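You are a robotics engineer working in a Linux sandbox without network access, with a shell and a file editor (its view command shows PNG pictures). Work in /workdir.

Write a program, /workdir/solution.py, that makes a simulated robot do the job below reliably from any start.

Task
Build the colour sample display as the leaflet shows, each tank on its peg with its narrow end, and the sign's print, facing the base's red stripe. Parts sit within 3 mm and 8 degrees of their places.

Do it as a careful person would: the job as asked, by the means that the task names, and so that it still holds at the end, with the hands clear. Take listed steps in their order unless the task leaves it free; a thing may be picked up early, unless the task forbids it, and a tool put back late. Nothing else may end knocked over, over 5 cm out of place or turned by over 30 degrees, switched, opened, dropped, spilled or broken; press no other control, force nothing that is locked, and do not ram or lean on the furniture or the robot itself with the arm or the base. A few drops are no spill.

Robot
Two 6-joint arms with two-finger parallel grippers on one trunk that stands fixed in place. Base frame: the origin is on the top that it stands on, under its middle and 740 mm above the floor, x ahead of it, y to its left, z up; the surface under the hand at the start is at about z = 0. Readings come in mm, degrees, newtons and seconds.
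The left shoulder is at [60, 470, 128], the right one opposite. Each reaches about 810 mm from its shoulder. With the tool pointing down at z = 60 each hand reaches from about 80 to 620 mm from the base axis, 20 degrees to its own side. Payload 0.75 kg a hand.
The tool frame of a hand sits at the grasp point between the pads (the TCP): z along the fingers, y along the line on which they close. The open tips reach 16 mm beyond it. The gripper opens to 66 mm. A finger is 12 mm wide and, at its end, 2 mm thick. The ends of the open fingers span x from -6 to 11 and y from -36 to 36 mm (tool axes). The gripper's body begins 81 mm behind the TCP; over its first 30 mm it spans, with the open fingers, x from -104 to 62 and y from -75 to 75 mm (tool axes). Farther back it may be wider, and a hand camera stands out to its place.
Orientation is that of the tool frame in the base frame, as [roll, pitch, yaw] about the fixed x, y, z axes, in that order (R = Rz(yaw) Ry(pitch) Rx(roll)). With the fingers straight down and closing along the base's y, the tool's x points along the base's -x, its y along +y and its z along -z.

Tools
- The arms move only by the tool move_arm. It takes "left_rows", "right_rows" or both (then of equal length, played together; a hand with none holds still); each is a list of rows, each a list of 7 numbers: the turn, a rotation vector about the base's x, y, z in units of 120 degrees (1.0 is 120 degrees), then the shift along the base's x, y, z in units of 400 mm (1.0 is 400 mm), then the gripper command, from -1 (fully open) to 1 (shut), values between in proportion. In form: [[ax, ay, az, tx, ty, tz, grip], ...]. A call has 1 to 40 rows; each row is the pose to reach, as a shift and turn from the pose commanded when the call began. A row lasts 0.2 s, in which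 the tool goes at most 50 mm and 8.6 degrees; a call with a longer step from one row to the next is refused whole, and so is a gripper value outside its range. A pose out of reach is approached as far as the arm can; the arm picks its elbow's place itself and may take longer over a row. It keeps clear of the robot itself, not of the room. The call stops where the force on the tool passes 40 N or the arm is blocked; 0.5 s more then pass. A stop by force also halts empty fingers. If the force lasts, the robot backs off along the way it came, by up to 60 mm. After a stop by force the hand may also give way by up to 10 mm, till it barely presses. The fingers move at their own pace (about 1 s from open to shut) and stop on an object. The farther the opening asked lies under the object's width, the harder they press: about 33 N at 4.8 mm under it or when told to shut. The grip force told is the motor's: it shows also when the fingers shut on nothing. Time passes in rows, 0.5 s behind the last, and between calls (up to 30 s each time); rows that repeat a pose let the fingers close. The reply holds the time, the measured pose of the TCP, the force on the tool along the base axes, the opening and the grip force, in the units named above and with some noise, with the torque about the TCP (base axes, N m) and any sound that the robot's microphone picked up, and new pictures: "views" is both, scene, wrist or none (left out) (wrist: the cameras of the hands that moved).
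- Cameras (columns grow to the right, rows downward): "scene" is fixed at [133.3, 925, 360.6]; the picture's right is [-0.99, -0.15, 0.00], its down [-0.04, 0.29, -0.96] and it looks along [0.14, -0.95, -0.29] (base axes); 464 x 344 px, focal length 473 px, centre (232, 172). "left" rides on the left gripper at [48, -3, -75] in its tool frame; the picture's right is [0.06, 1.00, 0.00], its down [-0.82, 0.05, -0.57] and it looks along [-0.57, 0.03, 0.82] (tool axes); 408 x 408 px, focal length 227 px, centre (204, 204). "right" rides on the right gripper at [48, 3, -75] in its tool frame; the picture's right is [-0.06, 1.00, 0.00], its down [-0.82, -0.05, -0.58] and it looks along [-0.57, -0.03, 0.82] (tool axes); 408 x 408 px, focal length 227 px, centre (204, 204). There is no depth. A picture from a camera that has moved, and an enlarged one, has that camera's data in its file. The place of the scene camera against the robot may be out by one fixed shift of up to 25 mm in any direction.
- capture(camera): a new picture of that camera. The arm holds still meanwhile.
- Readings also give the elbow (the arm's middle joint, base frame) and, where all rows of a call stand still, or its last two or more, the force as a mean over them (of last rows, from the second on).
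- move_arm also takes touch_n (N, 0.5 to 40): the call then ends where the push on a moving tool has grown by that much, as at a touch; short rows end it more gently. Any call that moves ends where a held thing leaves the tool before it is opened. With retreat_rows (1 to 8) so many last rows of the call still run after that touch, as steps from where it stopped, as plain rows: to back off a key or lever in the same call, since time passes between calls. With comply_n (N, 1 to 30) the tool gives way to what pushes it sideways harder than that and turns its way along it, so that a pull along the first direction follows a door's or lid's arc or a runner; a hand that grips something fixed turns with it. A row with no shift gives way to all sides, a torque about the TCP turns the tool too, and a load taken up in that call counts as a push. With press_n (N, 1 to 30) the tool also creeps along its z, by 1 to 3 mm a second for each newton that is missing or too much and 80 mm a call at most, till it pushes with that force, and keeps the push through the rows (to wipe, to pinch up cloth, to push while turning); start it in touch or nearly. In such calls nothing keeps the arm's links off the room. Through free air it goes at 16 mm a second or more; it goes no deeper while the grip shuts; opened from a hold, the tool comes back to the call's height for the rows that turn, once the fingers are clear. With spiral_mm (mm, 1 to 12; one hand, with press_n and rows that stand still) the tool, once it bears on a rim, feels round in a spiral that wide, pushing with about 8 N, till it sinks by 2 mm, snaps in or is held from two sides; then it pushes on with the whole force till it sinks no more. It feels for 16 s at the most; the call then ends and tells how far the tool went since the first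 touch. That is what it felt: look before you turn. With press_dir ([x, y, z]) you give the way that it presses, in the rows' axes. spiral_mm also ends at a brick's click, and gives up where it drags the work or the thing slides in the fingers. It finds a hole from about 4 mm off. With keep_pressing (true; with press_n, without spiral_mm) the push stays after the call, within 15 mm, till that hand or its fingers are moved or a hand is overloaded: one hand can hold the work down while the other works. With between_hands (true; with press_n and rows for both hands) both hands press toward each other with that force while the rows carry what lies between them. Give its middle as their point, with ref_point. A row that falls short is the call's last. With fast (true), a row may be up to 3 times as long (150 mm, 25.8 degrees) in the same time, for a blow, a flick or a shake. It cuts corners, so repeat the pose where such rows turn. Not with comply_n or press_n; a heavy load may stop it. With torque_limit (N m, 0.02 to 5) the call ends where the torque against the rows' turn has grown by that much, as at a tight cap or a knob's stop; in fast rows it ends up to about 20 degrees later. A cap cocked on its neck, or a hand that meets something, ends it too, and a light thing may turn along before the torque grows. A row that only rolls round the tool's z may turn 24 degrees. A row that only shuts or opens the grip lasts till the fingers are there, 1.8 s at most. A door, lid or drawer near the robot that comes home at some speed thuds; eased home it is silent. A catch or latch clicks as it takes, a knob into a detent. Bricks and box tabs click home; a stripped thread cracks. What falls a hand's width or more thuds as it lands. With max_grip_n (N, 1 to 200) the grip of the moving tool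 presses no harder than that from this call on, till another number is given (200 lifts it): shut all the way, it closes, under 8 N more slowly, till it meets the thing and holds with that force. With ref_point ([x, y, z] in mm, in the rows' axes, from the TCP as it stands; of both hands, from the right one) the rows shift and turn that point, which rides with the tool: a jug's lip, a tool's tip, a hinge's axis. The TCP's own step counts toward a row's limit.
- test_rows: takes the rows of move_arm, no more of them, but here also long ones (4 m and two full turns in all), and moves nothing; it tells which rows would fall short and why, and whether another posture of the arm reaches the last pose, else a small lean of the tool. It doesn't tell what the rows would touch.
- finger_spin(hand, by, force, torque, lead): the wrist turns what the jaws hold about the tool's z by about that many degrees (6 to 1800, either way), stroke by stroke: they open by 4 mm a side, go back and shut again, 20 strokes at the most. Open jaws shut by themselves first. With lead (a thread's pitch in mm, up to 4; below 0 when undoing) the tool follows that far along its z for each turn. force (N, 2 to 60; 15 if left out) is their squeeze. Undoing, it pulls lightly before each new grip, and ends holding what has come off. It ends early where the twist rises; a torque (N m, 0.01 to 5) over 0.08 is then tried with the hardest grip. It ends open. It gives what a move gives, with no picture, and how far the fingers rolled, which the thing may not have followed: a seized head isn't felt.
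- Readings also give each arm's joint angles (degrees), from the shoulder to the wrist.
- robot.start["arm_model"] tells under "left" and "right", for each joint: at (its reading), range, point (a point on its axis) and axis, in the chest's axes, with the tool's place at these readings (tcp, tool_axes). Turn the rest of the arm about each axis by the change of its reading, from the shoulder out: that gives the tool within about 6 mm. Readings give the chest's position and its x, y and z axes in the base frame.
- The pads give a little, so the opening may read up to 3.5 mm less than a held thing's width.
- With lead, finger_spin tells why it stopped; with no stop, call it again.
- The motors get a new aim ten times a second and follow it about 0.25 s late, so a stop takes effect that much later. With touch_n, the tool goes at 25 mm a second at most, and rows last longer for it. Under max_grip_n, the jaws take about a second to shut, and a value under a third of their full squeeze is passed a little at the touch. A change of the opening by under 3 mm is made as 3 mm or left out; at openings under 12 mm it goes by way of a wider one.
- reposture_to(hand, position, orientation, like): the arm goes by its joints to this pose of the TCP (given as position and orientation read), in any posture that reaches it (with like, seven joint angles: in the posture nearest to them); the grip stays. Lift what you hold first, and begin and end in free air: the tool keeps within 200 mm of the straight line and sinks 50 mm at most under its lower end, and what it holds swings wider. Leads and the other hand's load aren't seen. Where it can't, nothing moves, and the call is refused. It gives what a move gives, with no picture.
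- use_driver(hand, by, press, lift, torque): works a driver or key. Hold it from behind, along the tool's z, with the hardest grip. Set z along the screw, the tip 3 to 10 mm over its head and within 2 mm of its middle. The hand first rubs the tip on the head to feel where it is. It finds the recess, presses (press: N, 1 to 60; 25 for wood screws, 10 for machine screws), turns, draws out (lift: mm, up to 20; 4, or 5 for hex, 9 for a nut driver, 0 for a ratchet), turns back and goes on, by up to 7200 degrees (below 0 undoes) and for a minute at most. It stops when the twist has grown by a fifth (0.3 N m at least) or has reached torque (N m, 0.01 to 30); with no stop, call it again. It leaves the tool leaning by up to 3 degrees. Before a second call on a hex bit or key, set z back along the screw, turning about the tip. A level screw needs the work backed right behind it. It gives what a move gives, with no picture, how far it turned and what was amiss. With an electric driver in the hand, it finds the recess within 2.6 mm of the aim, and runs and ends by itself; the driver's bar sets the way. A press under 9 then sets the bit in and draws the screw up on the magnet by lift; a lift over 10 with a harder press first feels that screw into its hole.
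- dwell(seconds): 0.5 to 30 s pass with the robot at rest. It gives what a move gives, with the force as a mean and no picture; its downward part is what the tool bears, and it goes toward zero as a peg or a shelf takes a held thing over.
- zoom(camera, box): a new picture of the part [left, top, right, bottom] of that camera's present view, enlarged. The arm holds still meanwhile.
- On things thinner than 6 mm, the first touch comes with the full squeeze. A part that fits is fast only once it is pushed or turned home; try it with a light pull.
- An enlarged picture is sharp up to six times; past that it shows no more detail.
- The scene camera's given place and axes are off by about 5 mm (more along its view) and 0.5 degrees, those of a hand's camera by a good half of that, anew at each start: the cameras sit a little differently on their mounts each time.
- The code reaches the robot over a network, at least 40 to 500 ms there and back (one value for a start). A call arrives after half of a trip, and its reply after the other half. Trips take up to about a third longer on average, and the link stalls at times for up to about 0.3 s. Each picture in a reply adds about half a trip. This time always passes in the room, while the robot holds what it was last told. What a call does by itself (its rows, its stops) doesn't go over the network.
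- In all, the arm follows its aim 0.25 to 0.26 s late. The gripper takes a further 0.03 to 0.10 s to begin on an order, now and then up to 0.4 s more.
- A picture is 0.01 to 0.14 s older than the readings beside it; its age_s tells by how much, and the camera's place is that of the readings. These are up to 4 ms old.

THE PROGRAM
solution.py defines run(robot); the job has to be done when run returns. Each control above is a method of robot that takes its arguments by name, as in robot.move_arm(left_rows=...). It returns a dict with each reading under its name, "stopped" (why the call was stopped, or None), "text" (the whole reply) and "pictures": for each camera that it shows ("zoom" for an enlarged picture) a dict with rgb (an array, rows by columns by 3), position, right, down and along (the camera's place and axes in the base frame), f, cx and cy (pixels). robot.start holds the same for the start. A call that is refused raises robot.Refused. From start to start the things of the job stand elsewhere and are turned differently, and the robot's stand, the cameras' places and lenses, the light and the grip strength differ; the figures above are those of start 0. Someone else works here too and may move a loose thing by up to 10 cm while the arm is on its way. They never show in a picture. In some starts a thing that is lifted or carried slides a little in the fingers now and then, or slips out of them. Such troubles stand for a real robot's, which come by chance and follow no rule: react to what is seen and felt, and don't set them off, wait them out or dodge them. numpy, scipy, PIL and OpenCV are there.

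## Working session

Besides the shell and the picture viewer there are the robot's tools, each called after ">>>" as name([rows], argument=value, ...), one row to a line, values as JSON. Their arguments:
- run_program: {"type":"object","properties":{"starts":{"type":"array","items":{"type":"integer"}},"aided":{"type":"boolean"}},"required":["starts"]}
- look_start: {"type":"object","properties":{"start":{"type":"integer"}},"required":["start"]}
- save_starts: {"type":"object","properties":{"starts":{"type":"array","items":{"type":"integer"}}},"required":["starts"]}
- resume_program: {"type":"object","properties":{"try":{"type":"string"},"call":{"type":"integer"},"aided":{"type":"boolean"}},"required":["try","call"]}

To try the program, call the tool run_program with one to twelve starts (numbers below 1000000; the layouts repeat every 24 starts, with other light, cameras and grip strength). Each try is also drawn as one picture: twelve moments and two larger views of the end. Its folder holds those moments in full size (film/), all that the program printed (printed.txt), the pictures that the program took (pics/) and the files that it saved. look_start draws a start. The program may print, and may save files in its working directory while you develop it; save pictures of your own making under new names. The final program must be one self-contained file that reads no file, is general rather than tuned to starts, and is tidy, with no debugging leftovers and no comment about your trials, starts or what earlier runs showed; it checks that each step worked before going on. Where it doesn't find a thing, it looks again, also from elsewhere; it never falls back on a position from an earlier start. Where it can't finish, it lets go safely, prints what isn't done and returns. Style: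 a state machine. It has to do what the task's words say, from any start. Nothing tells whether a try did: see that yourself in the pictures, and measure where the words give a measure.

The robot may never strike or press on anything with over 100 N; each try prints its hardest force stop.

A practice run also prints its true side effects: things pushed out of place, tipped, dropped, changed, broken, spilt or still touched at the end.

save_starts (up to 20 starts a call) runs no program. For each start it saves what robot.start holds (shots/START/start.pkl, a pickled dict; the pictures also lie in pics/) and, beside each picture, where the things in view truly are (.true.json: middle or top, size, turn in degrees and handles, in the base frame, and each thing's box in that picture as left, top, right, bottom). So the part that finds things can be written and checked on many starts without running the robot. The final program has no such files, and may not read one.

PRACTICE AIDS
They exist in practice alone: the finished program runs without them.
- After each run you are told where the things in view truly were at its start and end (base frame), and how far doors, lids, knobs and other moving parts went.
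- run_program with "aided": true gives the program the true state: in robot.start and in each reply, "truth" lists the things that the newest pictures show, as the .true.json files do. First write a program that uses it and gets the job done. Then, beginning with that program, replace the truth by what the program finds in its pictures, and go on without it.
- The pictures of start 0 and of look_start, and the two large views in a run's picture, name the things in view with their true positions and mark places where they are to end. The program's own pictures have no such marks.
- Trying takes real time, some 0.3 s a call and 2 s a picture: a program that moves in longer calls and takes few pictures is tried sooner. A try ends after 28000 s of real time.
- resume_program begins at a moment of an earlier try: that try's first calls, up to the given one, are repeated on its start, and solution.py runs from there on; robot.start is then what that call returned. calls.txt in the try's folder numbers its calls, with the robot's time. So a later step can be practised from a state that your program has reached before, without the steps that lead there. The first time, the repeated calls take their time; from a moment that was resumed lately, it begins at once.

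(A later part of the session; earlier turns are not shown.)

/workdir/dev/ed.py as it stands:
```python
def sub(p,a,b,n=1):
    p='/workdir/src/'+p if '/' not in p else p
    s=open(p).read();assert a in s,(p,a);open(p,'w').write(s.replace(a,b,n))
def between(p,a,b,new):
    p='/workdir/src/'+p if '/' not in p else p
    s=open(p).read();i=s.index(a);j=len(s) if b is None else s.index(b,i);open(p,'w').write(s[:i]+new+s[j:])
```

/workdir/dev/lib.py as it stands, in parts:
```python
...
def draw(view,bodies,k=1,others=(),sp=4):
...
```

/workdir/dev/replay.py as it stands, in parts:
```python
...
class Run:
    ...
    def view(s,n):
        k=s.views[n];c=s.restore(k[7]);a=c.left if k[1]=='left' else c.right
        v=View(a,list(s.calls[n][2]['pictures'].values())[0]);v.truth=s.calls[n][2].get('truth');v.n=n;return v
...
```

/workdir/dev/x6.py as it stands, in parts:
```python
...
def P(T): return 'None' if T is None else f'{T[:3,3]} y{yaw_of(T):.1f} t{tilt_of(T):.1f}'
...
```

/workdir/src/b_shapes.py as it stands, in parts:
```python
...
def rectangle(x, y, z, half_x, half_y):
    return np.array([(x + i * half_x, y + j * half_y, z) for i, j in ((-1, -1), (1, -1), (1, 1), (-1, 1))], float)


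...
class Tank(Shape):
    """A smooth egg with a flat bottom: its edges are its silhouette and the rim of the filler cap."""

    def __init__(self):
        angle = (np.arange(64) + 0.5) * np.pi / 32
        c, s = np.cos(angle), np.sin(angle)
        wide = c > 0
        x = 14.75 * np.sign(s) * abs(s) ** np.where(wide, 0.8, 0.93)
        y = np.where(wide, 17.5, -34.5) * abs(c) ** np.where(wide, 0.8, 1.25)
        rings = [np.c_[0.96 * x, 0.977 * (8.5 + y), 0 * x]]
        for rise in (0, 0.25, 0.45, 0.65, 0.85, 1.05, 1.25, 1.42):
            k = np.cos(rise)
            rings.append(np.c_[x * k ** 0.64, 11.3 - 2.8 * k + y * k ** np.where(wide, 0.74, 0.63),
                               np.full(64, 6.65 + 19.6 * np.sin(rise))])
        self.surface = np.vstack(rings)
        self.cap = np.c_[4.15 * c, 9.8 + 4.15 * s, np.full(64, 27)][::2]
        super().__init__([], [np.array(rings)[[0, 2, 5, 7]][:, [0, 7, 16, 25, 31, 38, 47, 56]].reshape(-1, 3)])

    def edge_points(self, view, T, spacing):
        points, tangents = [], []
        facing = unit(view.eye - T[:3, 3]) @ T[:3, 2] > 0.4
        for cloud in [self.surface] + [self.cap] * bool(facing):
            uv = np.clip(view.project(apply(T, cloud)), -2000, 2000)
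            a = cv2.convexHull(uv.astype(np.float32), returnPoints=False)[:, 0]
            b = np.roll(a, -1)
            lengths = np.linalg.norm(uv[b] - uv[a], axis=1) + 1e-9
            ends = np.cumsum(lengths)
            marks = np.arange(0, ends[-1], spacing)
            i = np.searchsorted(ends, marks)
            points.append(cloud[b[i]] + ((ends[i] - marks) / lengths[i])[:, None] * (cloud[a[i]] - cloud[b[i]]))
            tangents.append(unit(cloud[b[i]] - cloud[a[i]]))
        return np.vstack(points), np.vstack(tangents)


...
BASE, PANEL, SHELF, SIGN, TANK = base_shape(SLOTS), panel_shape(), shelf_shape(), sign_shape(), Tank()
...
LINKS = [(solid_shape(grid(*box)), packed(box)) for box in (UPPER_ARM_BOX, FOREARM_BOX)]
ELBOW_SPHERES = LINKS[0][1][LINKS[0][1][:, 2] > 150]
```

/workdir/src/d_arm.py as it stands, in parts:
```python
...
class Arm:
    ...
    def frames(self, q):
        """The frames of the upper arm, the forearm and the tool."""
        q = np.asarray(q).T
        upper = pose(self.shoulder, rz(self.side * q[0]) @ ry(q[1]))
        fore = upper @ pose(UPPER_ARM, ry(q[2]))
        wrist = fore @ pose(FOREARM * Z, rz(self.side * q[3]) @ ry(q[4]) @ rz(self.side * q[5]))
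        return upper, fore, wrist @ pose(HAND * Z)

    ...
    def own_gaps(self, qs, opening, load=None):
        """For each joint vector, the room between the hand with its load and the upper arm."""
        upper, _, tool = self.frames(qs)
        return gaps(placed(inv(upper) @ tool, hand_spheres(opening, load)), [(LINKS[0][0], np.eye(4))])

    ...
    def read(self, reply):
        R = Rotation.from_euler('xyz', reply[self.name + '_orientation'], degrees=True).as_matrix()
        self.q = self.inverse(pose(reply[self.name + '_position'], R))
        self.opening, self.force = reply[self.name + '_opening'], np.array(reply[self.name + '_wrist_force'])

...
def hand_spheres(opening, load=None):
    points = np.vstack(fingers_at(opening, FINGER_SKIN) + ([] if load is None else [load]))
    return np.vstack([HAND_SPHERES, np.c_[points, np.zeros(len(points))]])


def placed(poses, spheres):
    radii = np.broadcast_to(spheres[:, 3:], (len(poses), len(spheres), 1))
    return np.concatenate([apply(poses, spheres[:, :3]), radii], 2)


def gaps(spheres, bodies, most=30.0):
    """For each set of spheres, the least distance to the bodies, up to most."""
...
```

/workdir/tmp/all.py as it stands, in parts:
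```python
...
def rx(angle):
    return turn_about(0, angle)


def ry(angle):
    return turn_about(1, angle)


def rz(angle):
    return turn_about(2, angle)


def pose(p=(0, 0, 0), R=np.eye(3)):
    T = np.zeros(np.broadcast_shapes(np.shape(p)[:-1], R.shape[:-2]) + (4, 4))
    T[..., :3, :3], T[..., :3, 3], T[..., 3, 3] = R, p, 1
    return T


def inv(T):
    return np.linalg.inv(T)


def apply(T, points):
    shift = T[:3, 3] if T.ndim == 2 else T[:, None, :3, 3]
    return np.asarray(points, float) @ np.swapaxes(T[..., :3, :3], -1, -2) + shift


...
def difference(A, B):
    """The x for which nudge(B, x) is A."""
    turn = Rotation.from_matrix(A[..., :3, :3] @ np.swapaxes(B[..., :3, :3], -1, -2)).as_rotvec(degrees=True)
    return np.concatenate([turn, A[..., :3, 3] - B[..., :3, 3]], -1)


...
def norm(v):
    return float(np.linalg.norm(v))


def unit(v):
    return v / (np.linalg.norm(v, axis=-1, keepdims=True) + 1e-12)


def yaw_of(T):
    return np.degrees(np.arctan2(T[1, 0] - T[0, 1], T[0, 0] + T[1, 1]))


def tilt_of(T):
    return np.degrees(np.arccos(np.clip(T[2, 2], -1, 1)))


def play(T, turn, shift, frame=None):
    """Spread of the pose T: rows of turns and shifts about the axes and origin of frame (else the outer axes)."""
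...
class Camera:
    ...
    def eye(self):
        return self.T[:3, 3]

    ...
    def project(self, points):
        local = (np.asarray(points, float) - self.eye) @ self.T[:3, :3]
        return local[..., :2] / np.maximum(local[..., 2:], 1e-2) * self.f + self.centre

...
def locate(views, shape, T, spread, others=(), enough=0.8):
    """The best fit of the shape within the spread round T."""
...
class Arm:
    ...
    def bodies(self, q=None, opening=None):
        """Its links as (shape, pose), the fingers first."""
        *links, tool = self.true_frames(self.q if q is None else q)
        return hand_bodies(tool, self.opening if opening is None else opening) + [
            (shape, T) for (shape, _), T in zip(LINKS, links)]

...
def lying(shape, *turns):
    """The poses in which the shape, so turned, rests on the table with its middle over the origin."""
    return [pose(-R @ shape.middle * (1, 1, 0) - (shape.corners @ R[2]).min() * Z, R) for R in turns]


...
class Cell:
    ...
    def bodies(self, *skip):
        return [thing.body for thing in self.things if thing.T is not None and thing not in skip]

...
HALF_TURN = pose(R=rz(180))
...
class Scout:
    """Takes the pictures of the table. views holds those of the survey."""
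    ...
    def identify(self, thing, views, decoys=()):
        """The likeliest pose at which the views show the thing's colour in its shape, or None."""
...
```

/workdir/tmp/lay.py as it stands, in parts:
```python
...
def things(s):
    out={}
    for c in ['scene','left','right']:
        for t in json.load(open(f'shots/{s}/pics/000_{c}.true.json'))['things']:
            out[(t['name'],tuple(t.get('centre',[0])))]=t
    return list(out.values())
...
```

```bash
cd /workdir && cat > dev/e1.py <<'E'
from ed import *
sub('b_shapes.py',"ELBOW_SPHERES = LINKS[0][1][LINKS[0][1][:, 2] > 150]","""ELBOW_SPHERES = LINKS[0][1][LINKS[0][1][:, 2] > 150]

# The robot keeps these spheres on a hand out of a drum (radius, top) round its arm's foot.
GUARD_SPHERES, GUARD_DRUM = np.array([(5, -31, 2, 21), (5, 31, 2, 21), (0, -37, -57, 44), (0, 37, -57, 44)]), (103, 81)""")
sub('d_arm.py','''        """For each joint vector, the room between the hand with its load and the upper arm."""
        upper, _, tool = self.frames(qs)
        return gaps(placed(inv(upper) @ tool, hand_spheres(opening, load)), [(LINKS[0][0], np.eye(4))])''',
'''        """For each joint vector, the room between the hand with its load and the arm's own foot and upper arm."""
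        upper, _, tool = self.frames(qs)
        x, y, z, radius = (placed(tool, GUARD_SPHERES) - (*self.shoulder[:2], 0, 0)).T
        foot = np.hypot(np.maximum(np.hypot(x, y) - GUARD_DRUM[0], 0), np.maximum(z - GUARD_DRUM[1], 0)) - radius
        spheres = placed(inv(upper) @ tool, hand_spheres(opening, load))
        return np.minimum(foot.min(0), gaps(spheres, [(LINKS[0][0], np.eye(4))]))''')
E
python3 -c "import sys;sys.path.insert(0,'dev');exec(open('dev/e1.py').read())"; cd dev; cat fake.py | head -60; N=2 timeout 550 python3 q1.py 4 10 14 18
```

```text
"""kinematic stand-in robot for offline checks"""
from lib import *
class Fake:
    class Refused(Exception): pass
    def __init__(s,start=0):
        s.start=pickle.load(open(f'/workdir/shots/{start}/start.pkl','rb'));s.r={k:v for k,v in s.start.items()};s.calls=0;s.rows=0
        s.arms={n:Arm(s,n) for n in('left','right')};s.cmd={n:a.forward(a.aim) for n,a in s.arms.items()}
    def move_arm(s,**k):
        s.calls+=1
        for n,a in s.arms.items():
            if n+'_rows' in k:
                rows=np.array(k[n+'_rows']);s.rows+=len(rows);assert len(rows)<=40
                Ts=[s.cmd[n]]+[nudge(s.cmd[n],r[:6]*([120]*3+[400]*3)) for r in rows]
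                for A,B in zip(Ts,Ts[1:]): d=difference(A,B);assert norm(d[:3])<8.6 and norm(d[3:])<50,d
                s.cmd[n]=Ts[-1];q=a.inverse(Ts[-1]);a.q=q+SAG*a.loads(q);T=a.forward(a.q)
                s.r[n+'_position']=T[:3,3];s.r[n+'_orientation']=Rotation.from_matrix(T[:3,:3]).as_euler('xyz',degrees=True);s.r[n+'_opening']=33*(1-rows[-1][6])
        return dict(s.r,stopped=None)
    def capture(s,camera):
        a=s.arms[camera];T=a.forward(a.q)@a.nominal_mount
        return {'pictures':{camera:dict(s.start['pictures'][camera],position=T[:3,3],right=T[:3,0],down=T[:3,1],along=T[:3,2])}}
    def note(s,*a): pass
def mkview(c,p,name,opening=66,other_q=None,other_opening=66):
    a=c.left if name=='left' else c.right
    a.q=a.inverse(camT(p)@inv(a.nominal_mount));a.opening=opening
    if other_q is not None: a.other.q,a.other.opening=other_q,other_opening
    return View(a,p)
def truth(L,which=0):
    """every thing listed in the log (first sighting of each)"""
    out={}
    for n,k,r in L:
        tr=r.get('truth') or []
        for t in (tr['things'] if isinstance(tr,dict) else tr):
            key=t['name']+str(np.round(np.array(t['centre'])/8))
            out.setdefault(key,t)
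    return list(out.values())
def views_of(L,c):
    V=[];p=None
    for n,k,r in L:
        if n in('capture','zoom'): p=list(r['pictures'].values())[0];tr=r.get('truth')
        if n=='note' and k[0]=='view':
            v=mkview(c,p,k[1],k[3],k[4],k[5]);v.truth=tr;v.file=p['file'];V.append(v)
    return V
4 l2 lH11 l2 r2 r5 r4 rR14 r4 r4 r3 r4 r4 l2 5s
4 l2 lH11 l2 r2 r5 r4 rR11 r4 r4 r3 r4 r4 l2 6s
10 l2 lH12 l2 r3 rR10 rR11 r13 r4 r4 r3 r3 r3 l3 6s
10 l2 lH12 l2 r3 rR10 rR12 r7 r4 r4 r3 r3 r3 l3 6s
14 l3 lH15 l2 rH11 rR12 r4 r4 rR11 rR17 r3 r7 rR10 l2 9s
14 l3 lH16 l2 rH11 rR15 r4 r4 rR11 rR16 r3 r6 rR11 l2 9s
18 l2 lH12 l2 r3 rR10 rR16 r4 rR17 r4 r4 r14 r3 l3 7s
18 l2 lH12 l2 r3 rR10 rR16 r3 rR15 r4 r4 r11 r3 l3 6s
```

```bash
cd /workdir/dev && cat lib.py log.py; grep -h "plan (" ../runs/016_*/trace.txt | grep ", 52," | head; cat > u1.py <<'E'
from replay import *
for s in (2,10,13,17,18):
    R=Run(f'17_{s}')
    for n,k,r in R.L[1:]:
        if n=='note' and k[0]=='fallen': print(s,k[1:])
E
python3 u1.py | head -50
```

```text
import sys,glob,os
sys.path[:0]=['/workdir/dev','/workdir/tmp']
exec(compile(''.join(open(f).read() for f in sorted(glob.glob('/workdir/src/*.py'))),'/workdir/tmp/all.py','exec'))
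open('/workdir/tmp/all.py','w').write(''.join(open(f).read() for f in sorted(glob.glob('/workdir/src/*.py'))))
import log,time,pickle,json
from mont import mont
np.set_printoptions(precision=2,suppress=True,linewidth=200)
def camT(p):
    u,_,v=np.linalg.svd(np.array([p['right'],p['down'],p['along']],float).T);return pose(p['position'],u@v)
def draw(view,bodies,k=1,others=(),sp=4):
    im=cv2.resize(view.rgb,None,fx=k,fy=k,interpolation=cv2.INTER_CUBIC)
    for i,(sh,T) in enumerate(bodies):
        P,n=outline(view,sh,T,[b for j,b in enumerate(bodies) if j!=i]+list(others),sp)
        if not len(P): continue
        uv=view.project(apply(T,P));o,w=view.edges_across(uv,n,2)
        for u,oo,ww in zip(uv,o,w):
            x,y=np.round((u+.5)*k-.5).astype(int);im[y:y+1+(k>1),x:x+1+(k>1)]=(0,255,0) if ww>.3 and abs(oo)<1.2 else (255,0,255)
    return im
import pickle,glob,zlib,os,json,numpy as np
from PIL import Image
def rundir(run):
    a,_,b=str(run).partition('_');return glob.glob(f'/workdir/runs/{int(a):03d}_start{b or "*"}')[0]
class Pic(dict):
    def __missing__(s,k):
        if k=='rgb': return np.array(Image.open(s['file']).convert('RGB'))
        raise KeyError(k)
def read(run):
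    d=rundir(run);L=[]
    with open(d+'/log.pkl','rb') as f:
        while True:
            try: L.append(pickle.load(f))
            except (EOFError,pickle.UnpicklingError): break
    c=d+'/crc.json'
    if os.path.exists(c): m={int(k):v for k,v in json.load(open(c)).items()}
    else:
        m={zlib.crc32(np.array(Image.open(f).convert('RGB'))[::7,::7].tobytes()):f for f in glob.glob(d+'/pics/*.png')}
        json.dump(m,open(c,'w'))
    for n,k,r in L:
        for cam,p in r.get('pictures',{}).items(): r['pictures'][cam]=Pic(p,file=m.get(p['crc']))
    return L
[384 681s]  plan ('17.5', 'right', 'R', 52, array([0. , 0. , 8.6]), 'lean 20', 'goal [ 355.7 -461.     0. ]') 0.7s
[392 694s]  plan ('11.9', 'right', 'R', 52, array([ 1.1, -0. ,  9.3]), 'lean 20', 'goal [ 329.3 -405.3    0. ]') 0.4s
[302 564s]  plan ('16.6', 'right', 'R', 52, array([0. , 0. , 9.1]), 'lean 30', 'goal [145.4   4.7   0. ]') 0.9s
[313 584s]  plan ('9.9', 'right', 'R', 52, array([ 1.9, -0. ,  9.4]), 'lean 30', 'goal [123.3 -89.    0. ]') 0.7s
[370 618s]  plan ('15.2', 'right', 'R', 52, array([0. , 0. , 9.1]), 'lean 30', 'goal [ 208. -271.    0.]') 0.6s
[379 633s]  plan ('9.2', 'right', 'R', 52, array([-0.1,  0. ,  9.1]), 'lean 30', 'goal [ 265.9 -277.     0. ]') 0.5s
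[338 583s]  plan ('15.1', 'right', 'R', 52, array([0. , 0. , 9.1]), 'lean 30', 'goal [ 495.4 -333.5    0. ]') 2.0s
[346 596s]  plan ('9.1', 'right', 'R', 52, array([ 0.4, -0. ,  9.5]), 'lean 30', 'goal [ 225.7 -255.3    0. ]') 0.8s
[256 519s]  plan ('14.5', 'right', 'R', 52, array([0. , 0. , 8.6]), 'lean 20', 'goal [ 502.9 -446.     0. ]') 3.0s
[267 547s]  plan ('9.7', 'right', 'R', 52, array([-0.4,  0. ,  8.4]), 'lean 20', 'goal [ 219.5 -251.3    0. ]') 0.8s
2 (7, 94, {'name': 'blue sample tank', 'centre': [196.0, -154.0, 12.0], 'size': [29.0, 52.0, 27.0], 'yaw': 51.0, 'tilt': 125, 'foot_top_z': [-11.0, 34.0]})
2 (7, 96, {'name': 'blue sample tank', 'centre': [196.0, -154.0, 12.0], 'size': [29.0, 52.0, 27.0], 'yaw': 51.0, 'tilt': 125, 'foot_top_z': [-11.0, 34.0]})
2 (7, 98, {'name': 'blue sample tank', 'centre': [196.0, -154.0, 12.0], 'size': [29.0, 52.0, 27.0], 'yaw': 51.0, 'tilt': 125, 'foot_top_z': [-11.0, 34.0]})
2 (8, 142, {'name': 'purple sample tank', 'centre': [265.0, -430.0, 13.0], 'size': [29.0, 52.0, 27.0], 'yaw': 110.0, 'tilt': 103, 'foot_top_z': [-7.0, 32.0]})
2 (8, 144, {'name': 'purple sample tank', 'centre': [265.0, -430.0, 13.0], 'size': [29.0, 52.0, 27.0], 'yaw': 110.0, 'tilt': 103, 'foot_top_z': [-7.0, 32.0]})
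2 (8, 146, {'name': 'purple sample tank', 'centre': [265.0, -430.0, 13.0], 'size': [29.0, 52.0, 27.0], 'yaw': 110.0, 'tilt': 103, 'foot_top_z': [-7.0, 32.0]})
2 (9, 195, {'name': 'black sample tank', 'centre': [629.0, 240.0, 12.0], 'size': [29.0, 52.0, 27.0], 'yaw': 43.0, 'tilt': 139, 'foot_top_z': [-14.0, 37.0]})
2 (9, 198, {'name': 'black sample tank', 'centre': [629.0, 240.0, 12.0], 'size': [29.0, 52.0, 27.0], 'yaw': 43.0, 'tilt': 139, 'foot_top_z': [-14.0, 37.0]})
2 (9, 201, {'name': 'black sample tank', 'centre': [629.0, 240.0, 12.0], 'size': [29.0, 52.0, 27.0], 'yaw': 43.0, 'tilt': 139, 'foot_top_z': [-14.0, 37.0]})
2 (10, 225, {'name': 'white sample tank', 'centre': [383.0, -402.0, 13.0], 'size': [29.0, 52.0, 27.0], 'yaw': 162.0, 'tilt': 103, 'foot_top_z': [-7.0, 32.0]})
2 (10, 227, {'name': 'white sample tank', 'centre': [383.0, -402.0, 13.0], 'size': [29.0, 52.0, 27.0], 'yaw': 162.0, 'tilt': 103, 'foot_top_z': [-7.0, 32.0]})
2 (10, 229, {'name': 'white sample tank', 'centre': [383.0, -402.0, 13.0], 'size': [29.0, 52.0, 27.0], 'yaw': 162.0, 'tilt': 103, 'foot_top_z': [-7.0, 32.0]})
2 (11, 311, {'name': 'red sample tank', 'centre': [497.0, -410.0, 12.0], 'size': [29.0, 52.0, 27.0], 'yaw': -61.0, 'tilt': 139, 'foot_top_z': [-14.0, 37.0]})
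2 (11, 313, {'name': 'red sample tank', 'centre': [497.0, -410.0, 12.0], 'size': [29.0, 52.0, 27.0], 'yaw': -61.0, 'tilt': 139, 'foot_top_z': [-14.0, 37.0]})
2 (11, 315, {'name': 'red sample tank', 'centre': [497.0, -410.0, 12.0], 'size': [29.0, 52.0, 27.0], 'yaw': -61.0, 'tilt': 139, 'foot_top_z': [-14.0, 37.0]})
2 (12, 340, {'name': 'orange sample tank', 'centre': [418.0, -358.0, 13.0], 'size': [29.0, 52.0, 27.0], 'yaw': 161.0, 'tilt': 103, 'foot_top_z': [-7.0, 32.0]})
2 (12, 342, {'name': 'orange sample tank', 'centre': [418.0, -358.0, 13.0], 'size': [29.0, 52.0, 27.0], 'yaw': 161.0, 'tilt': 103, 'foot_top_z': [-7.0, 32.0]})
2 (12, 344, {'name': 'orange sample tank', 'centre': [418.0, -358.0, 13.0], 'size': [29.0, 52.0, 27.0], 'yaw': 161.0, 'tilt': 103, 'foot_top_z': [-7.0, 32.0]})
2 (13, 368, {'name': 'yellow sample tank', 'centre': [193.0, -430.0, 13.0], 'size': [29.0, 52.0, 27.0], 'yaw': -2.0, 'tilt': 103, 'foot_top_z': [-7.0, 32.0]})
2 (13, 370, {'name': 'yellow sample tank', 'centre': [193.0, -430.0, 13.0], 'size': [29.0, 52.0, 27.0], 'yaw': -2.0, 'tilt': 103, 'foot_top_z': [-7.0, 32.0]})
2 (13, 372, {'name': 'yellow sample tank', 'centre': [193.0, -430.0, 13.0], 'size': [29.0, 52.0, 27.0], 'yaw': -2.0, 'tilt': 103, 'foot_top_z': [-7.0, 32.0]})
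10 (7, 111, {'name': 'blue sample tank', 'centre': [253.0, 5.0, 12.0], 'size': [29.0, 52.0, 27.0], 'yaw': -34.0, 'tilt': 125, 'foot_top_z': [-11.0, 34.0]})
10 (7, 113, {'name': 'blue sample tank', 'centre': [253.0, 5.0, 12.0], 'size': [29.0, 52.0, 27.0], 'yaw': -34.0, 'tilt': 125, 'foot_top_z': [-11.0, 34.0]})
10 (7, 115, {'name': 'blue sample tank', 'centre': [253.0, 5.0, 12.0], 'size': [29.0, 52.0, 27.0], 'yaw': -34.0, 'tilt': 125, 'foot_top_z': [-11.0, 34.0]})
10 (8, 174, {'name': 'purple sample tank', 'centre': [294.0, -305.0, 12.0], 'size': [29.0, 52.0, 27.0], 'yaw': -32.0, 'tilt': 125, 'foot_top_z': [-11.0, 34.0]})
10 (8, 176, {'name': 'purple sample tank', 'centre': [294.0, -305.0, 12.0], 'size': [29.0, 52.0, 27.0], 'yaw': -32.0, 'tilt': 125, 'foot_top_z': [-11.0, 34.0]})
10 (8, 178, {'name': 'purple sample tank', 'centre': [294.0, -305.0, 12.0], 'size': [29.0, 52.0, 27.0], 'yaw': -32.0, 'tilt': 125, 'foot_top_z': [-11.0, 34.0]})
10 (10, 253, {'name': 'white sample tank', 'centre': [283.0, -470.0, 13.0], 'size': [29.0, 52.0, 27.0], 'yaw': 23.0, 'tilt': 103, 'foot_top_z': [-7.0, 32.0]})
10 (10, 255, {'name': 'white sample tank', 'centre': [283.0, -470.0, 13.0], 'size': [29.0, 52.0, 27.0], 'yaw': 23.0, 'tilt': 103, 'foot_top_z': [-7.0, 32.0]})
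10 (10, 257, {'name': 'white sample tank', 'centre': [283.0, -470.0, 13.0], 'size': [29.0, 52.0, 27.0], 'yaw': 23.0, 'tilt': 103, 'foot_top_z': [-7.0, 32.0]})
10 (11, 281, {'name': 'red sample tank', 'centre': [64.0, -262.0, 12.0], 'size': [29.0, 52.0, 27.0], 'yaw': 76.0, 'tilt': 104, 'foot_top_z': [-10.0, 34.0]})
10 (11, 283, {'name': 'red sample tank', 'centre': [64.0, -262.0, 12.0], 'size': [29.0, 52.0, 27.0], 'yaw': 76.0, 'tilt': 104, 'foot_top_z': [-10.0, 34.0]})
10 (11, 285, {'name': 'red sample tank', 'centre': [64.0, -262.0, 12.0], 'size': [29.0, 52.0, 27.0], 'yaw': 76.0, 'tilt': 104, 'foot_top_z': [-10.0, 34.0]})
10 (12, 309, {'name': 'orange sample tank', 'centre': [303.0, -404.0, 13.0], 'size': [29.0, 52.0, 27.0], 'yaw': 144.0, 'tilt': 98, 'foot_top_z': [-5.0, 31.0]})
10 (12, 311, {'name': 'orange sample tank', 'centre': [303.0, -404.0, 13.0], 'size': [29.0, 52.0, 27.0], 'yaw': 144.0, 'tilt': 98, 'foot_top_z': [-5.0, 31.0]})
10 (12, 313, {'name': 'orange sample tank', 'centre': [303.0, -404.0, 13.0], 'size': [29.0, 52.0, 27.0], 'yaw': 144.0, 'tilt': 98, 'foot_top_z': [-5.0, 31.0]})
10 (13, 355, {'name': 'yellow sample tank', 'centre': [427.0, -602.0, 13.0], 'size': [29.0, 52.0, 27.0], 'yaw': 152.0, 'tilt': 103, 'foot_top_z': [-7.0, 32.0]})
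10 (13, 357, {'name': 'yellow sample tank', 'centre': [427.0, -602.0, 13.0], 'size': [29.0, 52.0, 27.0], 'yaw': 152.0, 'tilt': 103, 'foot_top_z': [-7.0, 32.0]})
10 (13, 359, {'name': 'yellow sample tank', 'centre': [427.0, -602.0, 13.0], 'size': [29.0, 52.0, 27.0], 'yaw': 152.0, 'tilt': 103, 'foot_top_z': [-7.0, 32.0]})
10 (14, 384, {'name': 'green sample tank', 'centre': [451.0, -440.0, 13.0], 'size': [29.0, 52.0, 27.0], 'yaw': 128.0, 'tilt': 98, 'foot_top_z': [-5.0, 31.0]})
10 (14, 386, {'name': 'green sample tank', 'centre': [451.0, -440.0, 13.0], 'size': [29.0, 52.0, 27.0], 'yaw': 128.0, 'tilt': 98, 'foot_top_z': [-5.0, 31.0]})
10 (14, 388, {'name': 'green sample tank', 'centre': [451.0, -440.0, 13.0], 'size': [29.0, 52.0, 27.0], 'yaw': 128.0, 'tilt': 98, 'foot_top_z': [-5.0, 31.0]})
13 (7, 124, {'name': 'blue sample tank', 'centre': [341.0, -155.0, 12.0], 'size': [29.0, 52.0, 27.0], 'yaw': -13.0, 'tilt': 104, 'foot_top_z': [-10.0, 34.0]})
13 (7, 126, {'name': 'blue sample tank', 'centre': [341.0, -155.0, 12.0], 'size': [29.0, 52.0, 27.0], 'yaw': -13.0, 'tilt': 104, 'foot_top_z': [-10.0, 34.0]})
13 (7, 128, {'name': 'blue sample tank', 'centre': [341.0, -155.0, 12.0], 'size': [29.0, 52.0, 27.0], 'yaw': -13.0, 'tilt': 104, 'foot_top_z': [-10.0, 34.0]})
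13 (8, 171, {'name': 'purple sample tank', 'centre': [592.0, -532.0, 13.0], 'size': [29.0, 52.0, 27.0], 'yaw': -120.0, 'tilt': 103, 'foot_top_z': [-7.0, 32.0]})
13 (8, 173, {'name': 'purple sample tank', 'centre': [592.0, -532.0, 13.0], 'size': [29.0, 52.0, 27.0], 'yaw': -120.0, 'tilt': 103, 'foot_top_z': [-7.0, 32.0]})
13 (8, 175, {'name': 'purple sample tank', 'centre': [592.0, -532.0, 13.0], 'size': [29.0, 52.0, 27.0], 'yaw': -120.0, 'tilt': 103, 'foot_top_z': [-7.0, 32.0]})
13 (9, 239, {'name': 'black sample tank', 'centre': [378.0, -478.0, 13.0], 'size': [29.0, 52.0, 27.0], 'yaw': -19.0, 'tilt': 103, 'foot_top_z': [-7.0, 32.0]})
13 (9, 241, {'name': 'black sample tank', 'centre': [378.0, -478.0, 13.0], 'size': [29.0, 52.0, 27.0], 'yaw': -19.0, 'tilt': 103, 'foot_top_z': [-7.0, 32.0]})Traceback (most recent call last):
  File "/workdir/dev/u1.py", line 5, in <module>
    if n=='note' and k[0]=='fallen': print(s,k[1:])
                                     ~~~~~^^^^^^^^^
BrokenPipeError: [Errno 32] Broken pipe
```

```bash
cd /workdir/dev && cat ../tmp/mont.py; cat > u1.py <<'E'
from replay import *
ims=[];lab=[]
for s in (2,10,13,17,18):
    R=Run(f'17_{s}')
    for n,k,r in R.L[1:]:
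        if n=='note' and k[0]=='fallen' and k[3] and k[2] in R.views:
            v=R.view(k[2]);uv=v.project(np.array(k[3]['centre']));h=int(40*v.f/norm(v.eye-k[3]['centre']))
            im=cv2.getRectSubPix(v.rgb,(2*h,2*h),tuple(map(float,uv)));im=cv2.resize(im,(130,130));cv2.putText(im,f"{s}:{k[2]} {k[3]['tilt']}",(2,12),0,0.4,(255,255,255));ims.append(im)
print(len(ims))
while len(ims)%12: ims.append(0*ims[0])
cv2.imwrite('../tmp/o.png',np.vstack([np.hstack(ims[i:i+12]) for i in range(0,len(ims),12)])[...,::-1])
E
python3 u1.py
```

```text
import sys,numpy as np,cv2,glob
from PIL import Image
def mont(files,out,cols=4,scale=1,rot=False):
    ims=[]
    for f in files:
        im=np.array(Image.open(f).convert('RGB')) if isinstance(f,str) else f
        if rot: im=im[::-1,::-1]
        im=cv2.resize(np.ascontiguousarray(im),None,fx=scale,fy=scale,interpolation=cv2.INTER_CUBIC if scale>=1 else cv2.INTER_AREA)
        if isinstance(f,str): cv2.putText(im,f.split('/')[-1][:-4],(4,14),0,0.45,(255,255,0),1)
        ims.append(im)
    h=max(i.shape[0] for i in ims);w=max(i.shape[1] for i in ims)
    while len(ims)%cols: ims.append(np.zeros((h,w,3),np.uint8))
    ims=[np.pad(i,((0,h-i.shape[0]),(0,w-i.shape[1]),(0,0))) for i in ims]
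    Image.fromarray(np.vstack([np.hstack(ims[r:r+cols]) for r in range(0,len(ims),cols)])).save(out)
if __name__=='__main__':
    run,sel=sys.argv[1],sys.argv[2]
    cols=int(sys.argv[3]) if len(sys.argv)>3 else 4
    sc=float(sys.argv[4]) if len(sys.argv)>4 else 1
    sys.path.insert(0,'/workdir/dev');from log import rundir;d=rundir(run)
    files=[]
    for s in sel.split(','):
        a,b=(s.split('-')+[s])[:2]
        for n in range(int(a),int(b)+1): files+=sorted(glob.glob(f'{d}/pics/{n:03d}_*.png'))
    mont(files,'/workdir/tmp/m.png',cols,sc,len(sys.argv)>5)
108
```

View /workdir/tmp/o.png

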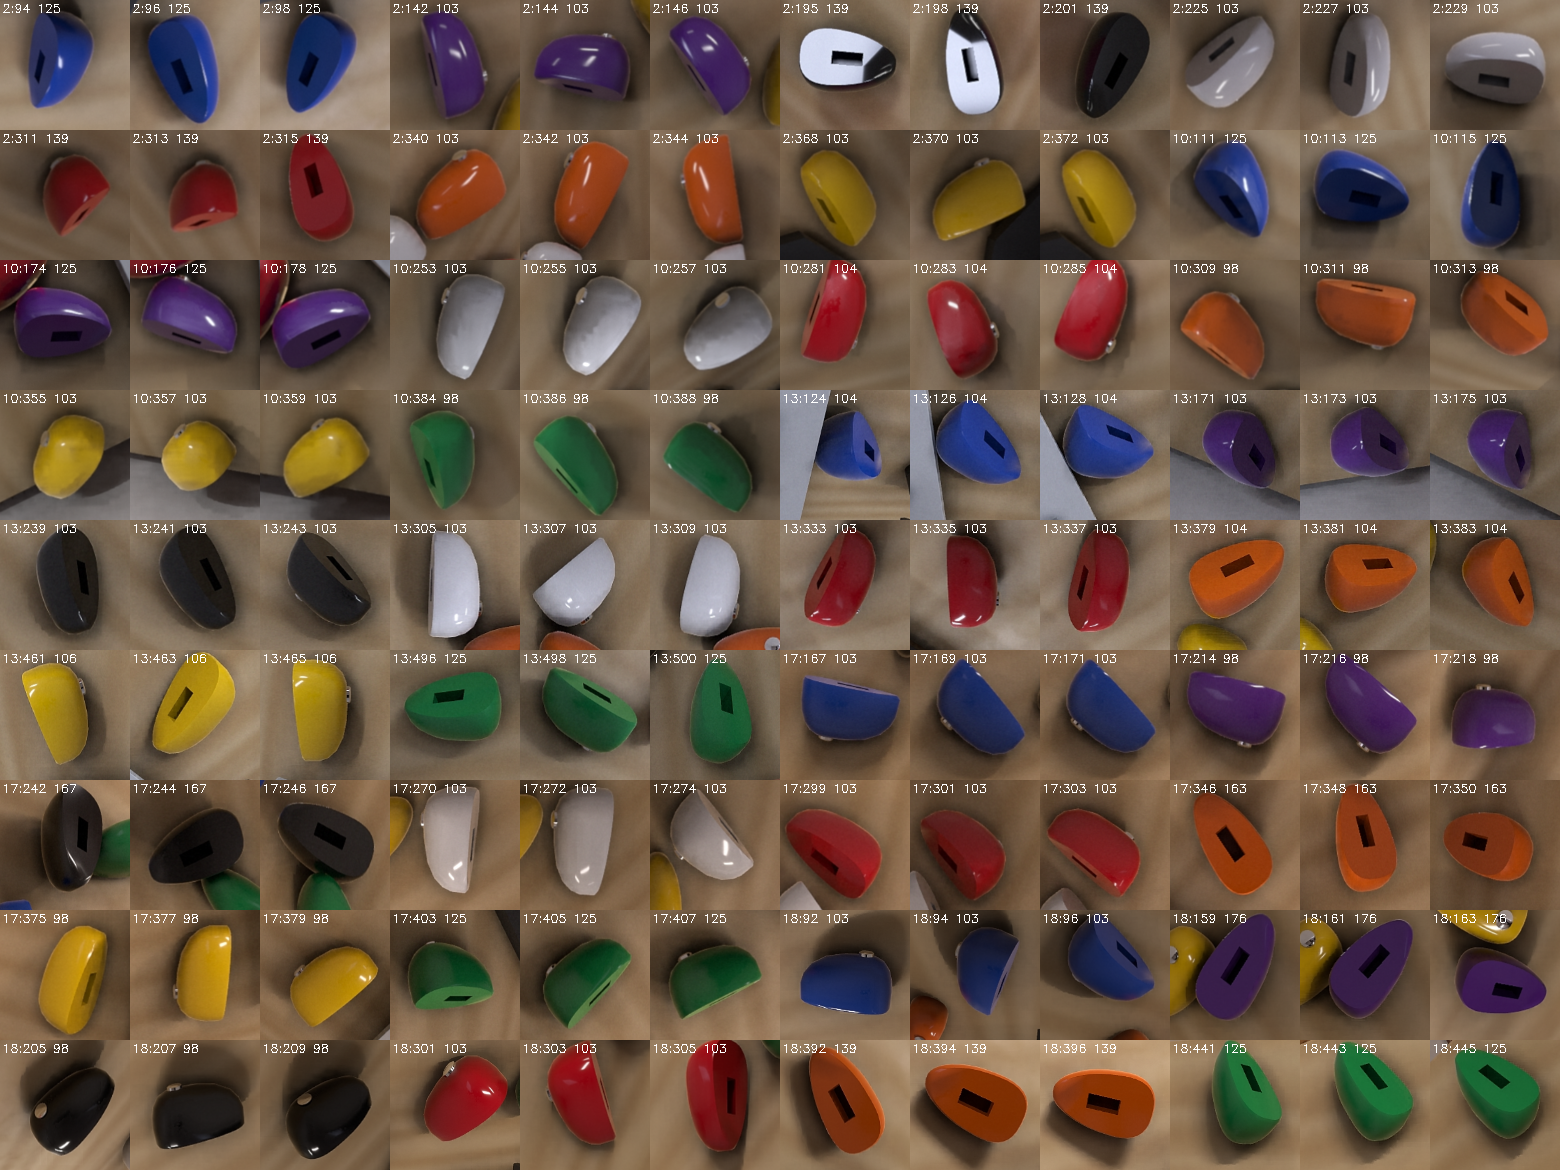

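```bash
cd /workdir && cat > dev/e1.py <<'E'
from ed import *
sub('b_shapes.py','''"""A smooth egg with a flat bottom: its edges are its silhouette and the rim of the filler cap."""''','''"""A smooth egg with a flat bottom. Its edges are its silhouette, and the filler cap or the bottom and its socket."""''')
sub('b_shapes.py','''        self.cap = np.c_[4.15 * c, 9.8 + 4.15 * s, np.full(64, 27)][::2]
''','''        self.top = [np.c_[4.15 * c, 9.8 + 4.15 * s, np.full(64, 27)][::2]]
        self.bottom = [rings[0], rectangle(0, 0, 0, 3.4, 8.4)]
''')
sub('b_shapes.py','''        facing = unit(view.eye - T[:3, 3]) @ T[:3, 2] > 0.4
        for cloud in [self.surface] + [self.cap] * bool(facing):''','''        facing = unit(view.eye - T[:3, 3]) @ T[:3, 2]
        for cloud in [self.surface] + (self.top if facing > 0.4 else self.bottom if facing < -0.25 else []):''')
E
python3 -c "import sys;sys.path.insert(0,'dev');exec(open('dev/e1.py').read())"; cd dev; cat > u2.py <<'E'
from fake import *
H=ConvexHull(TANK.surface);P=TANK.surface;c0=P.mean(0)
vol=np.array([abs(np.linalg.det(P[s]-c0)) for s in H.simplices]);com=(np.array([(P[s].sum(0)+c0)/4 for s in H.simplices])*vol[:,None]).sum(0)/vol.sum();print(com,TANK.middle,TANK.box[[0,-1]])
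for roll in range(0,181,10):
    hs=[-(((P-com)@(rx(p)@ry(roll))[2]).min()) for p in range(-40,41)];k=np.argmin(hs);R=rx(k-40)@ry(roll)
    low=(P@R[2]).min()
    print(roll,k-40,round(hs[k],2),'tilt',round(tilt_of(pose(R=R))),'centre z',round(R[2]@(0,0,13.5)-low,1),'ends z',(np.array([(0,-26,5),(0,26,6)])@R[2]-low))
E
python3 u2.py
```

```text
[ 0.    2.63 11.13] [ 0.    0.16 12.63] [[-14.44 -25.35  -0.  ]
 [ 14.44  25.67  25.25]]
0 0 11.13 tilt 0 centre z 13.5 ends z [5. 6.]
10 1 13.35 tilt 10 centre z 15.6 ends z [6.81 8.71]
20 2 15.16 tilt 20 centre z 17.3 ends z [ 8.4  11.16]
30 4 16.5 tilt 30 centre z 18.4 ends z [ 9.21 13.7 ]
40 5 17.32 tilt 40 centre z 18.9 ends z [10.15 15.45]
50 6 17.62 tilt 50 centre z 18.9 ends z [10.71 16.79]
60 7 17.39 tilt 60 centre z 18.3 ends z [10.86 17.7 ]
70 7 16.63 tilt 70 centre z 17.1 ends z [11.06 17.74]
80 7 15.38 tilt 80 centre z 15.5 ends z [10.84 17.35]
90 8 14.23 tilt 90 centre z 13.9 ends z [10.24 17.48]
100 8 13.77 tilt 100 centre z 13.0 ends z [10.84 17.91]
110 9 13.87 tilt 110 centre z 12.7 ends z [11.46 19.26]
120 9 14.23 tilt 120 centre z 12.7 ends z [12.78 20.42]
130 8 14.66 tilt 130 centre z 12.8 ends z [14.57 21.18]
140 8 15.04 tilt 139 centre z 12.9 ends z [15.71 22.18]
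150 7 15.12 tilt 149 centre z 12.8 ends z [16.9  22.37]
160 6 15.26 tilt 159 centre z 12.8 ends z [17.99 22.49]
170 5 15.06 tilt 169 centre z 12.5 ends z [18.58 22.13]
180 0 14.9 tilt 180 centre z 12.5 ends z [21.03 20.03]
```

```bash
cd /workdir/dev; cat > u3.py <<'E'
from replay import *
RESTS=[pose(-TANK.middle*(1,1,0))]+lying(TANK,*(rx(8)@ry(r) for r in (102,-102,132,-132,165,-165)))
def level(T): 
    y=T[:3,1];return pose(apply(T,TANK.middle)*(1,1,0),rz(np.degrees(np.arctan2(-y[0],y[1]))))
ims=[];ok=n_=0;t0=time.time()
for s in sys.argv[1:]:
    R=Run(f'17_{s}')
    for n,k,r in R.L[1:]:
        if n=='note' and k[0]=='fallen' and k[3] and k[2] in R.views:
            v=R.view(k[2]);c=R.cell;th=c.things[k[1]];sc=Scout(c);th.T=None
            T=sc.identify(th,[v])
            if T is None: print(s,k[2],'not identified');T=pose(np.array(k[3]['centre'])*(1,1,0),rz(k[3]['yaw']))
            F=[]
            for L in (level(T),level(T)@HALF_TURN):
                for i,rest in enumerate(RESTS):
                    G=L@rest;M=pose(apply(G,TANK.middle),L[:3,:3])
                    F.append(locate([v],TANK,G,play(G,(4,10,12) if i else (.3,.3,12),(4,4,0.8),M),c.bodies(th),0.9))
            F.sort(key=lambda f:-f.score);b=F[0];rival=next(f for f in F if norm(difference(f.T,b.T)[:3])>40)
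            good=abs(tilt_of(b.T)-k[3]['tilt'])<15;ok+=good;n_+=1
            print(s,k[2],th.colour,k[3]['tilt'],'OK ' if good else 'BAD',f'tilt {tilt_of(b.T):.0f} z',b.T[:2,2],f'yaw {yaw_of(level(b.T)):.0f} q {b.quality:.2f} sc {b.score:.0f} rival {tilt_of(rival.T):.0f} q {rival.quality:.2f} sc {rival.score:.0f} d',apply(b.T,(0,0,13.5))-k[3]['centre'],flush=True)
            im=draw(v,[(TANK,b.T)]);uv=v.project(np.array(k[3]['centre']));h=int(40*v.f/norm(v.eye-k[3]['centre']))
            im=cv2.getRectSubPix(im,(2*h,2*h),tuple(map(float,uv)));im=cv2.resize(im,(190,190));cv2.putText(im,f"{s}:{k[2]} {k[3]['tilt']}",(2,12),0,0.4,(255,255,255));ims.append(im)
print(ok,n_,time.time()-t0)
while len(ims)%8: ims.append(0*ims[0])
cv2.imwrite(f'../tmp/o{sys.argv[1]}.png',np.vstack([np.hstack(ims[i:i+8]) for i in range(0,len(ims),8)])[...,::-1])
E
(timeout 560 python3 u3.py 2 10 > ../tmp/a.txt 2>&1 &  timeout 560 python3 u3.py 17 18 > ../tmp/b.txt 2>&1; wait); cat ../tmp/a.txt ../tmp/b.txt
```

```text
2 94 blue 125 OK  tilt 124 z [-0.36 -0.75] yaw -121 q 0.82 sc 135 rival 151 q 0.61 sc 51 d [0.41 1.58 0.5 ]
2 96 blue 125 OK  tilt 127 z [-0.32 -0.73] yaw -119 q 0.81 sc 141 rival 115 q 0.59 sc 23 d [-0.3   1.17 -1.79]
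2 98 blue 125 OK  tilt 125 z [-0.35 -0.75] yaw -119 q 0.86 sc 156 rival 0 q 0.64 sc 35 d [-0.42  1.06 -1.77]
2 142 purple 103 BAD tilt 84 z [-0.05  0.99] yaw -88 q 0.89 sc 75 rival 143 q 0.58 sc 36 d [-0.84  0.76 -0.34]
2 144 not identified
2 144 purple 103 OK  tilt 103 z [-0.01  0.98] yaw -88 q 0.84 sc 76 rival 0 q 0.45 sc -7 d [-1.53  0.84 -0.66]
2 146 purple 103 OK  tilt 103 z [-0.01  0.97] yaw -88 q 0.86 sc 75 rival 92 q 0.66 sc 33 d [-0.92  1.13 -0.83]
2 195 black 139 OK  tilt 143 z [0.59 0.08] yaw -149 q 0.84 sc 157 rival 0 q 0.59 sc 25 d [-1.01  1.62 -0.66]
2 198 black 139 BAD tilt 0 z [ 0. -0.] yaw -164 q 0.63 sc 9 rival 0 q 0.52 sc 5 d [166.64 -44.89   1.5 ]
2 201 not identified
2 201 black 139 OK  tilt 138 z [0.63 0.21] yaw -148 q 0.91 sc 203 rival 148 q 0.57 sc 36 d [ 0.38  1.88 -0.58]
2 225 not identified
2 225 white 103 OK  tilt 102 z [-0.8   0.57] yaw -35 q 0.91 sc 151 rival 165 q 0.57 sc 30 d [-0.59 -1.06  5.82]
2 227 white 103 OK  tilt 101 z [-0.77  0.61] yaw -37 q 0.89 sc 155 rival 168 q 0.68 sc 73 d [-1.21  0.18  0.48]
2 229 white 103 OK  tilt 102 z [-0.79  0.57] yaw -35 q 0.88 sc 165 rival 149 q 0.53 sc 20 d [-0.97  1.04  1.52]
2 311 red 139 OK  tilt 138 z [ 0.02 -0.67] yaw 109 q 0.86 sc 63 rival 117 q 0.64 sc 28 d [-1.57 -0.21  1.61]
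2 313 red 139 OK  tilt 138 z [ 0.01 -0.67] yaw 109 q 0.82 sc 51 rival 113 q 0.66 sc 26 d [-1.15  0.53  1.54]
2 315 red 139 OK  tilt 137 z [ 0.01 -0.69] yaw 107 q 0.87 sc 175 rival 100 q 0.61 sc 28 d [ 0.66  0.4  -0.63]
2 340 not identified
2 340 orange 103 OK  tilt 98 z [-0.81  0.57] yaw -34 q 0.86 sc 86 rival 165 q 0.64 sc 61 d [-1.18  1.18 -0.94]
2 342 not identified
2 342 orange 103 BAD tilt 124 z [-0.63  0.55] yaw -38 q 0.93 sc 93 rival 106 q 0.65 sc 34 d [-0.53  0.63 -0.93]
2 344 not identified
2 344 orange 103 OK  tilt 102 z [-0.78  0.59] yaw -36 q 0.87 sc 72 rival 99 q 0.73 sc 45 d [-1.03  0.92 -0.66]
2 368 yellow 103 OK  tilt 103 z [ 0.91 -0.35] yaw 160 q 0.92 sc 161 rival 159 q 0.56 sc 28 d [-0.16  0.66 -1.42]
2 370 yellow 103 OK  tilt 104 z [ 0.91 -0.35] yaw 161 q 0.91 sc 73 rival 155 q 0.58 sc 37 d [-1.29  0.49 -0.52]
2 372 yellow 103 OK  tilt 102 z [ 0.91 -0.35] yaw 160 q 0.88 sc 137 rival 172 q 0.58 sc 34 d [0.31 2.89 0.84]
10 111 blue 125 OK  tilt 123 z [-0.78  0.3 ] yaw 155 q 0.85 sc 128 rival 158 q 0.61 sc 47 d [-5.44  0.55  1.08]
10 113 not identified
10 113 blue 125 OK  tilt 122 z [-0.8   0.27] yaw 156 q 0.82 sc 133 rival 170 q 0.61 sc 51 d [-6.62 -1.01  0.53]
10 115 blue 125 OK  tilt 124 z [-0.78  0.28] yaw 156 q 0.83 sc 135 rival 106 q 0.69 sc 38 d [-5.87  0.37 -0.39]
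10 174 purple 125 OK  tilt 123 z [-0.79  0.28] yaw 157 q 0.88 sc 162 rival 146 q 0.56 sc 28 d [-4.6  -0.34  0.29]
10 176 purple 125 OK  tilt 126 z [-0.76  0.26] yaw 157 q 0.90 sc 62 rival 126 q 0.67 sc 58 d [-6.56  0.47  0.58]
10 178 purple 125 OK  tilt 124 z [-0.78  0.29] yaw 157 q 0.89 sc 153 rival 144 q 0.59 sc 39 d [-4.75 -0.59  0.54]
10 253 white 103 OK  tilt 101 z [0.98 0.08] yaw -174 q 0.89 sc 89 rival 107 q 0.71 sc 48 d [-3.22 -0.85  0.91]
17 167 blue 103 OK  tilt 102 z [ 0.41 -0.89] yaw 116 q 0.91 sc 92 rival 105 q 0.69 sc 45 d [ 1.19  1.56 -0.52]
17 169 blue 103 OK  tilt 106 z [ 0.4  -0.87] yaw 117 q 0.91 sc 80 rival 104 q 0.69 sc 39 d [ 1.88  1.16 -0.73]
17 171 blue 103 BAD tilt 151 z [0.34 0.34] yaw 13 q 0.67 sc 77 rival 110 q 0.67 sc 66 d [ 8.09 63.09 -0.15]
17 214 purple 98 OK  tilt 99 z [ 0.5  -0.85] yaw -60 q 0.90 sc 80 rival 97 q 0.73 sc 48 d [-2.2   0.14 -0.46]
17 216 purple 98 OK  tilt 99 z [ 0.5  -0.85] yaw -61 q 0.90 sc 93 rival 98 q 0.66 sc 40 d [-1.67 -0.25  1.23]
17 218 purple 98 OK  tilt 99 z [ 0.5  -0.85] yaw -60 q 0.90 sc 73 rival 119 q 0.75 sc 48 d [-2.38 -0.37 -0.45]
17 242 black 167 OK  tilt 166 z [ 0.09 -0.23] yaw 98 q 0.90 sc 204 rival 124 q 0.63 sc 68 d [ 1.3   0.29 -0.03]
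17 244 black 167 OK  tilt 165 z [ 0.05 -0.26] yaw 98 q 0.81 sc 137 rival 98 q 0.63 sc 26 d [ 1.91  0.53 -0.68]
17 246 black 167 OK  tilt 170 z [ 0.04 -0.17] yaw 96 q 0.89 sc 158 rival 80 q 0.69 sc 35 d [ 1.5   1.82 -0.56]
17 270 white 103 OK  tilt 104 z [0.65 0.72] yaw -132 q 0.93 sc 101 rival 104 q 0.65 sc 37 d [3.44 2.44 1.  ]
17 272 white 103 OK  tilt 102 z [0.67 0.71] yaw -132 q 0.95 sc 97 rival 103 q 0.72 sc 49 d [3.6  3.37 0.19]
17 274 white 103 OK  tilt 104 z [0.65 0.72] yaw -132 q 0.92 sc 87 rival 103 q 0.68 sc 41 d [3.46 1.47 0.61]
17 299 not identified
17 299 red 103 OK  tilt 102 z [-0.42 -0.88] yaw 65 q 0.92 sc 175 rival 168 q 0.59 sc 44 d [ 3.14  0.14 -2.37]
17 301 not identified
17 301 red 103 OK  tilt 102 z [-0.44 -0.87] yaw 65 q 0.92 sc 150 rival 160 q 0.62 sc 46 d [ 3.35  2.47 -0.02]
17 303 not identified
17 303 red 103 OK  tilt 101 z [-0.44 -0.88] yaw 65 q 0.93 sc 85 rival 155 q 0.55 sc 25 d [ 3.26  1.42 -0.72]
17 346 not identified
17 346 orange 163 OK  tilt 167 z [-0.22  0.01] yaw 79 q 0.90 sc 191 rival 108 q 0.58 sc 20 d [2.84 0.92 0.41]
17 348 orange 163 OK  tilt 161 z [-0.31  0.09] yaw 78 q 0.89 sc 172 rival 0 q 0.70 sc 49 d [1.   3.07 0.16]
17 350 orange 163 OK  tilt 161 z [-0.32  0.04] yaw 79 q 0.93 sc 179 rival 0 q 0.56 sc 18 d [ 1.82  1.25 -0.79]
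17 375 yellow 98 OK  tilt 97 z [-0.18 -0.98] yaw -101 q 0.92 sc 179 rival 166 q 0.64 sc 70 d [1.61 2.34 0.61]
17 377 yellow 98 OK  tilt 95 z [-0.2  -0.97] yaw -102 q 0.93 sc 80 rival 96 q 0.74 sc 45 d [ 1.06  2.72 -0.49]
17 379 yellow 98 OK  tilt 95 z [-0.2  -0.98] yaw -102 q 0.92 sc 87 rival 102 q 0.68 sc 37 d [ 1.71  2.83 -0.55]
17 403 green 125 OK  tilt 124 z [ 0.   -0.83] yaw -95 q 0.92 sc 153 rival 156 q 0.56 sc 30 d [ 2.3  -0.78  0.26]
17 405 green 125 OK  tilt 122 z [ 0.   -0.84] yaw -96 q 0.87 sc 72 rival 163 q 0.57 sc 32 d [ 0.8  -0.63  0.37]
17 407 not identified
17 407 green 125 OK  tilt 121 z [-0.   -0.85] yaw -95 q 0.89 sc 78 rival 115 q 0.56 sc 29 d [ 1.12 -0.71  0.56]
18 92 blue 103 OK  tilt 103 z [ 0.89 -0.4 ] yaw 157 q 0.90 sc 85 rival 102 q 0.71 sc 46 d [-2.36  0.07 -0.33]
18 94 blue 103 OK  tilt 103 z [ 0.89 -0.39] yaw 158 q 0.92 sc 89 rival 102 q 0.60 sc 23 d [-3.07 -0.26  0.23]
18 96 blue 103 OK  tilt 103 z [ 0.89 -0.39] yaw 157 q 0.92 sc 165 rival 167 q 0.53 sc 19 d [-3.05  0.29  0.59]
18 159 purple 176 OK  tilt 175 z [0.07 0.04] yaw -76 q 0.81 sc 152 rival 87 q 0.70 sc 45 d [-3.55  1.73  0.27]
```

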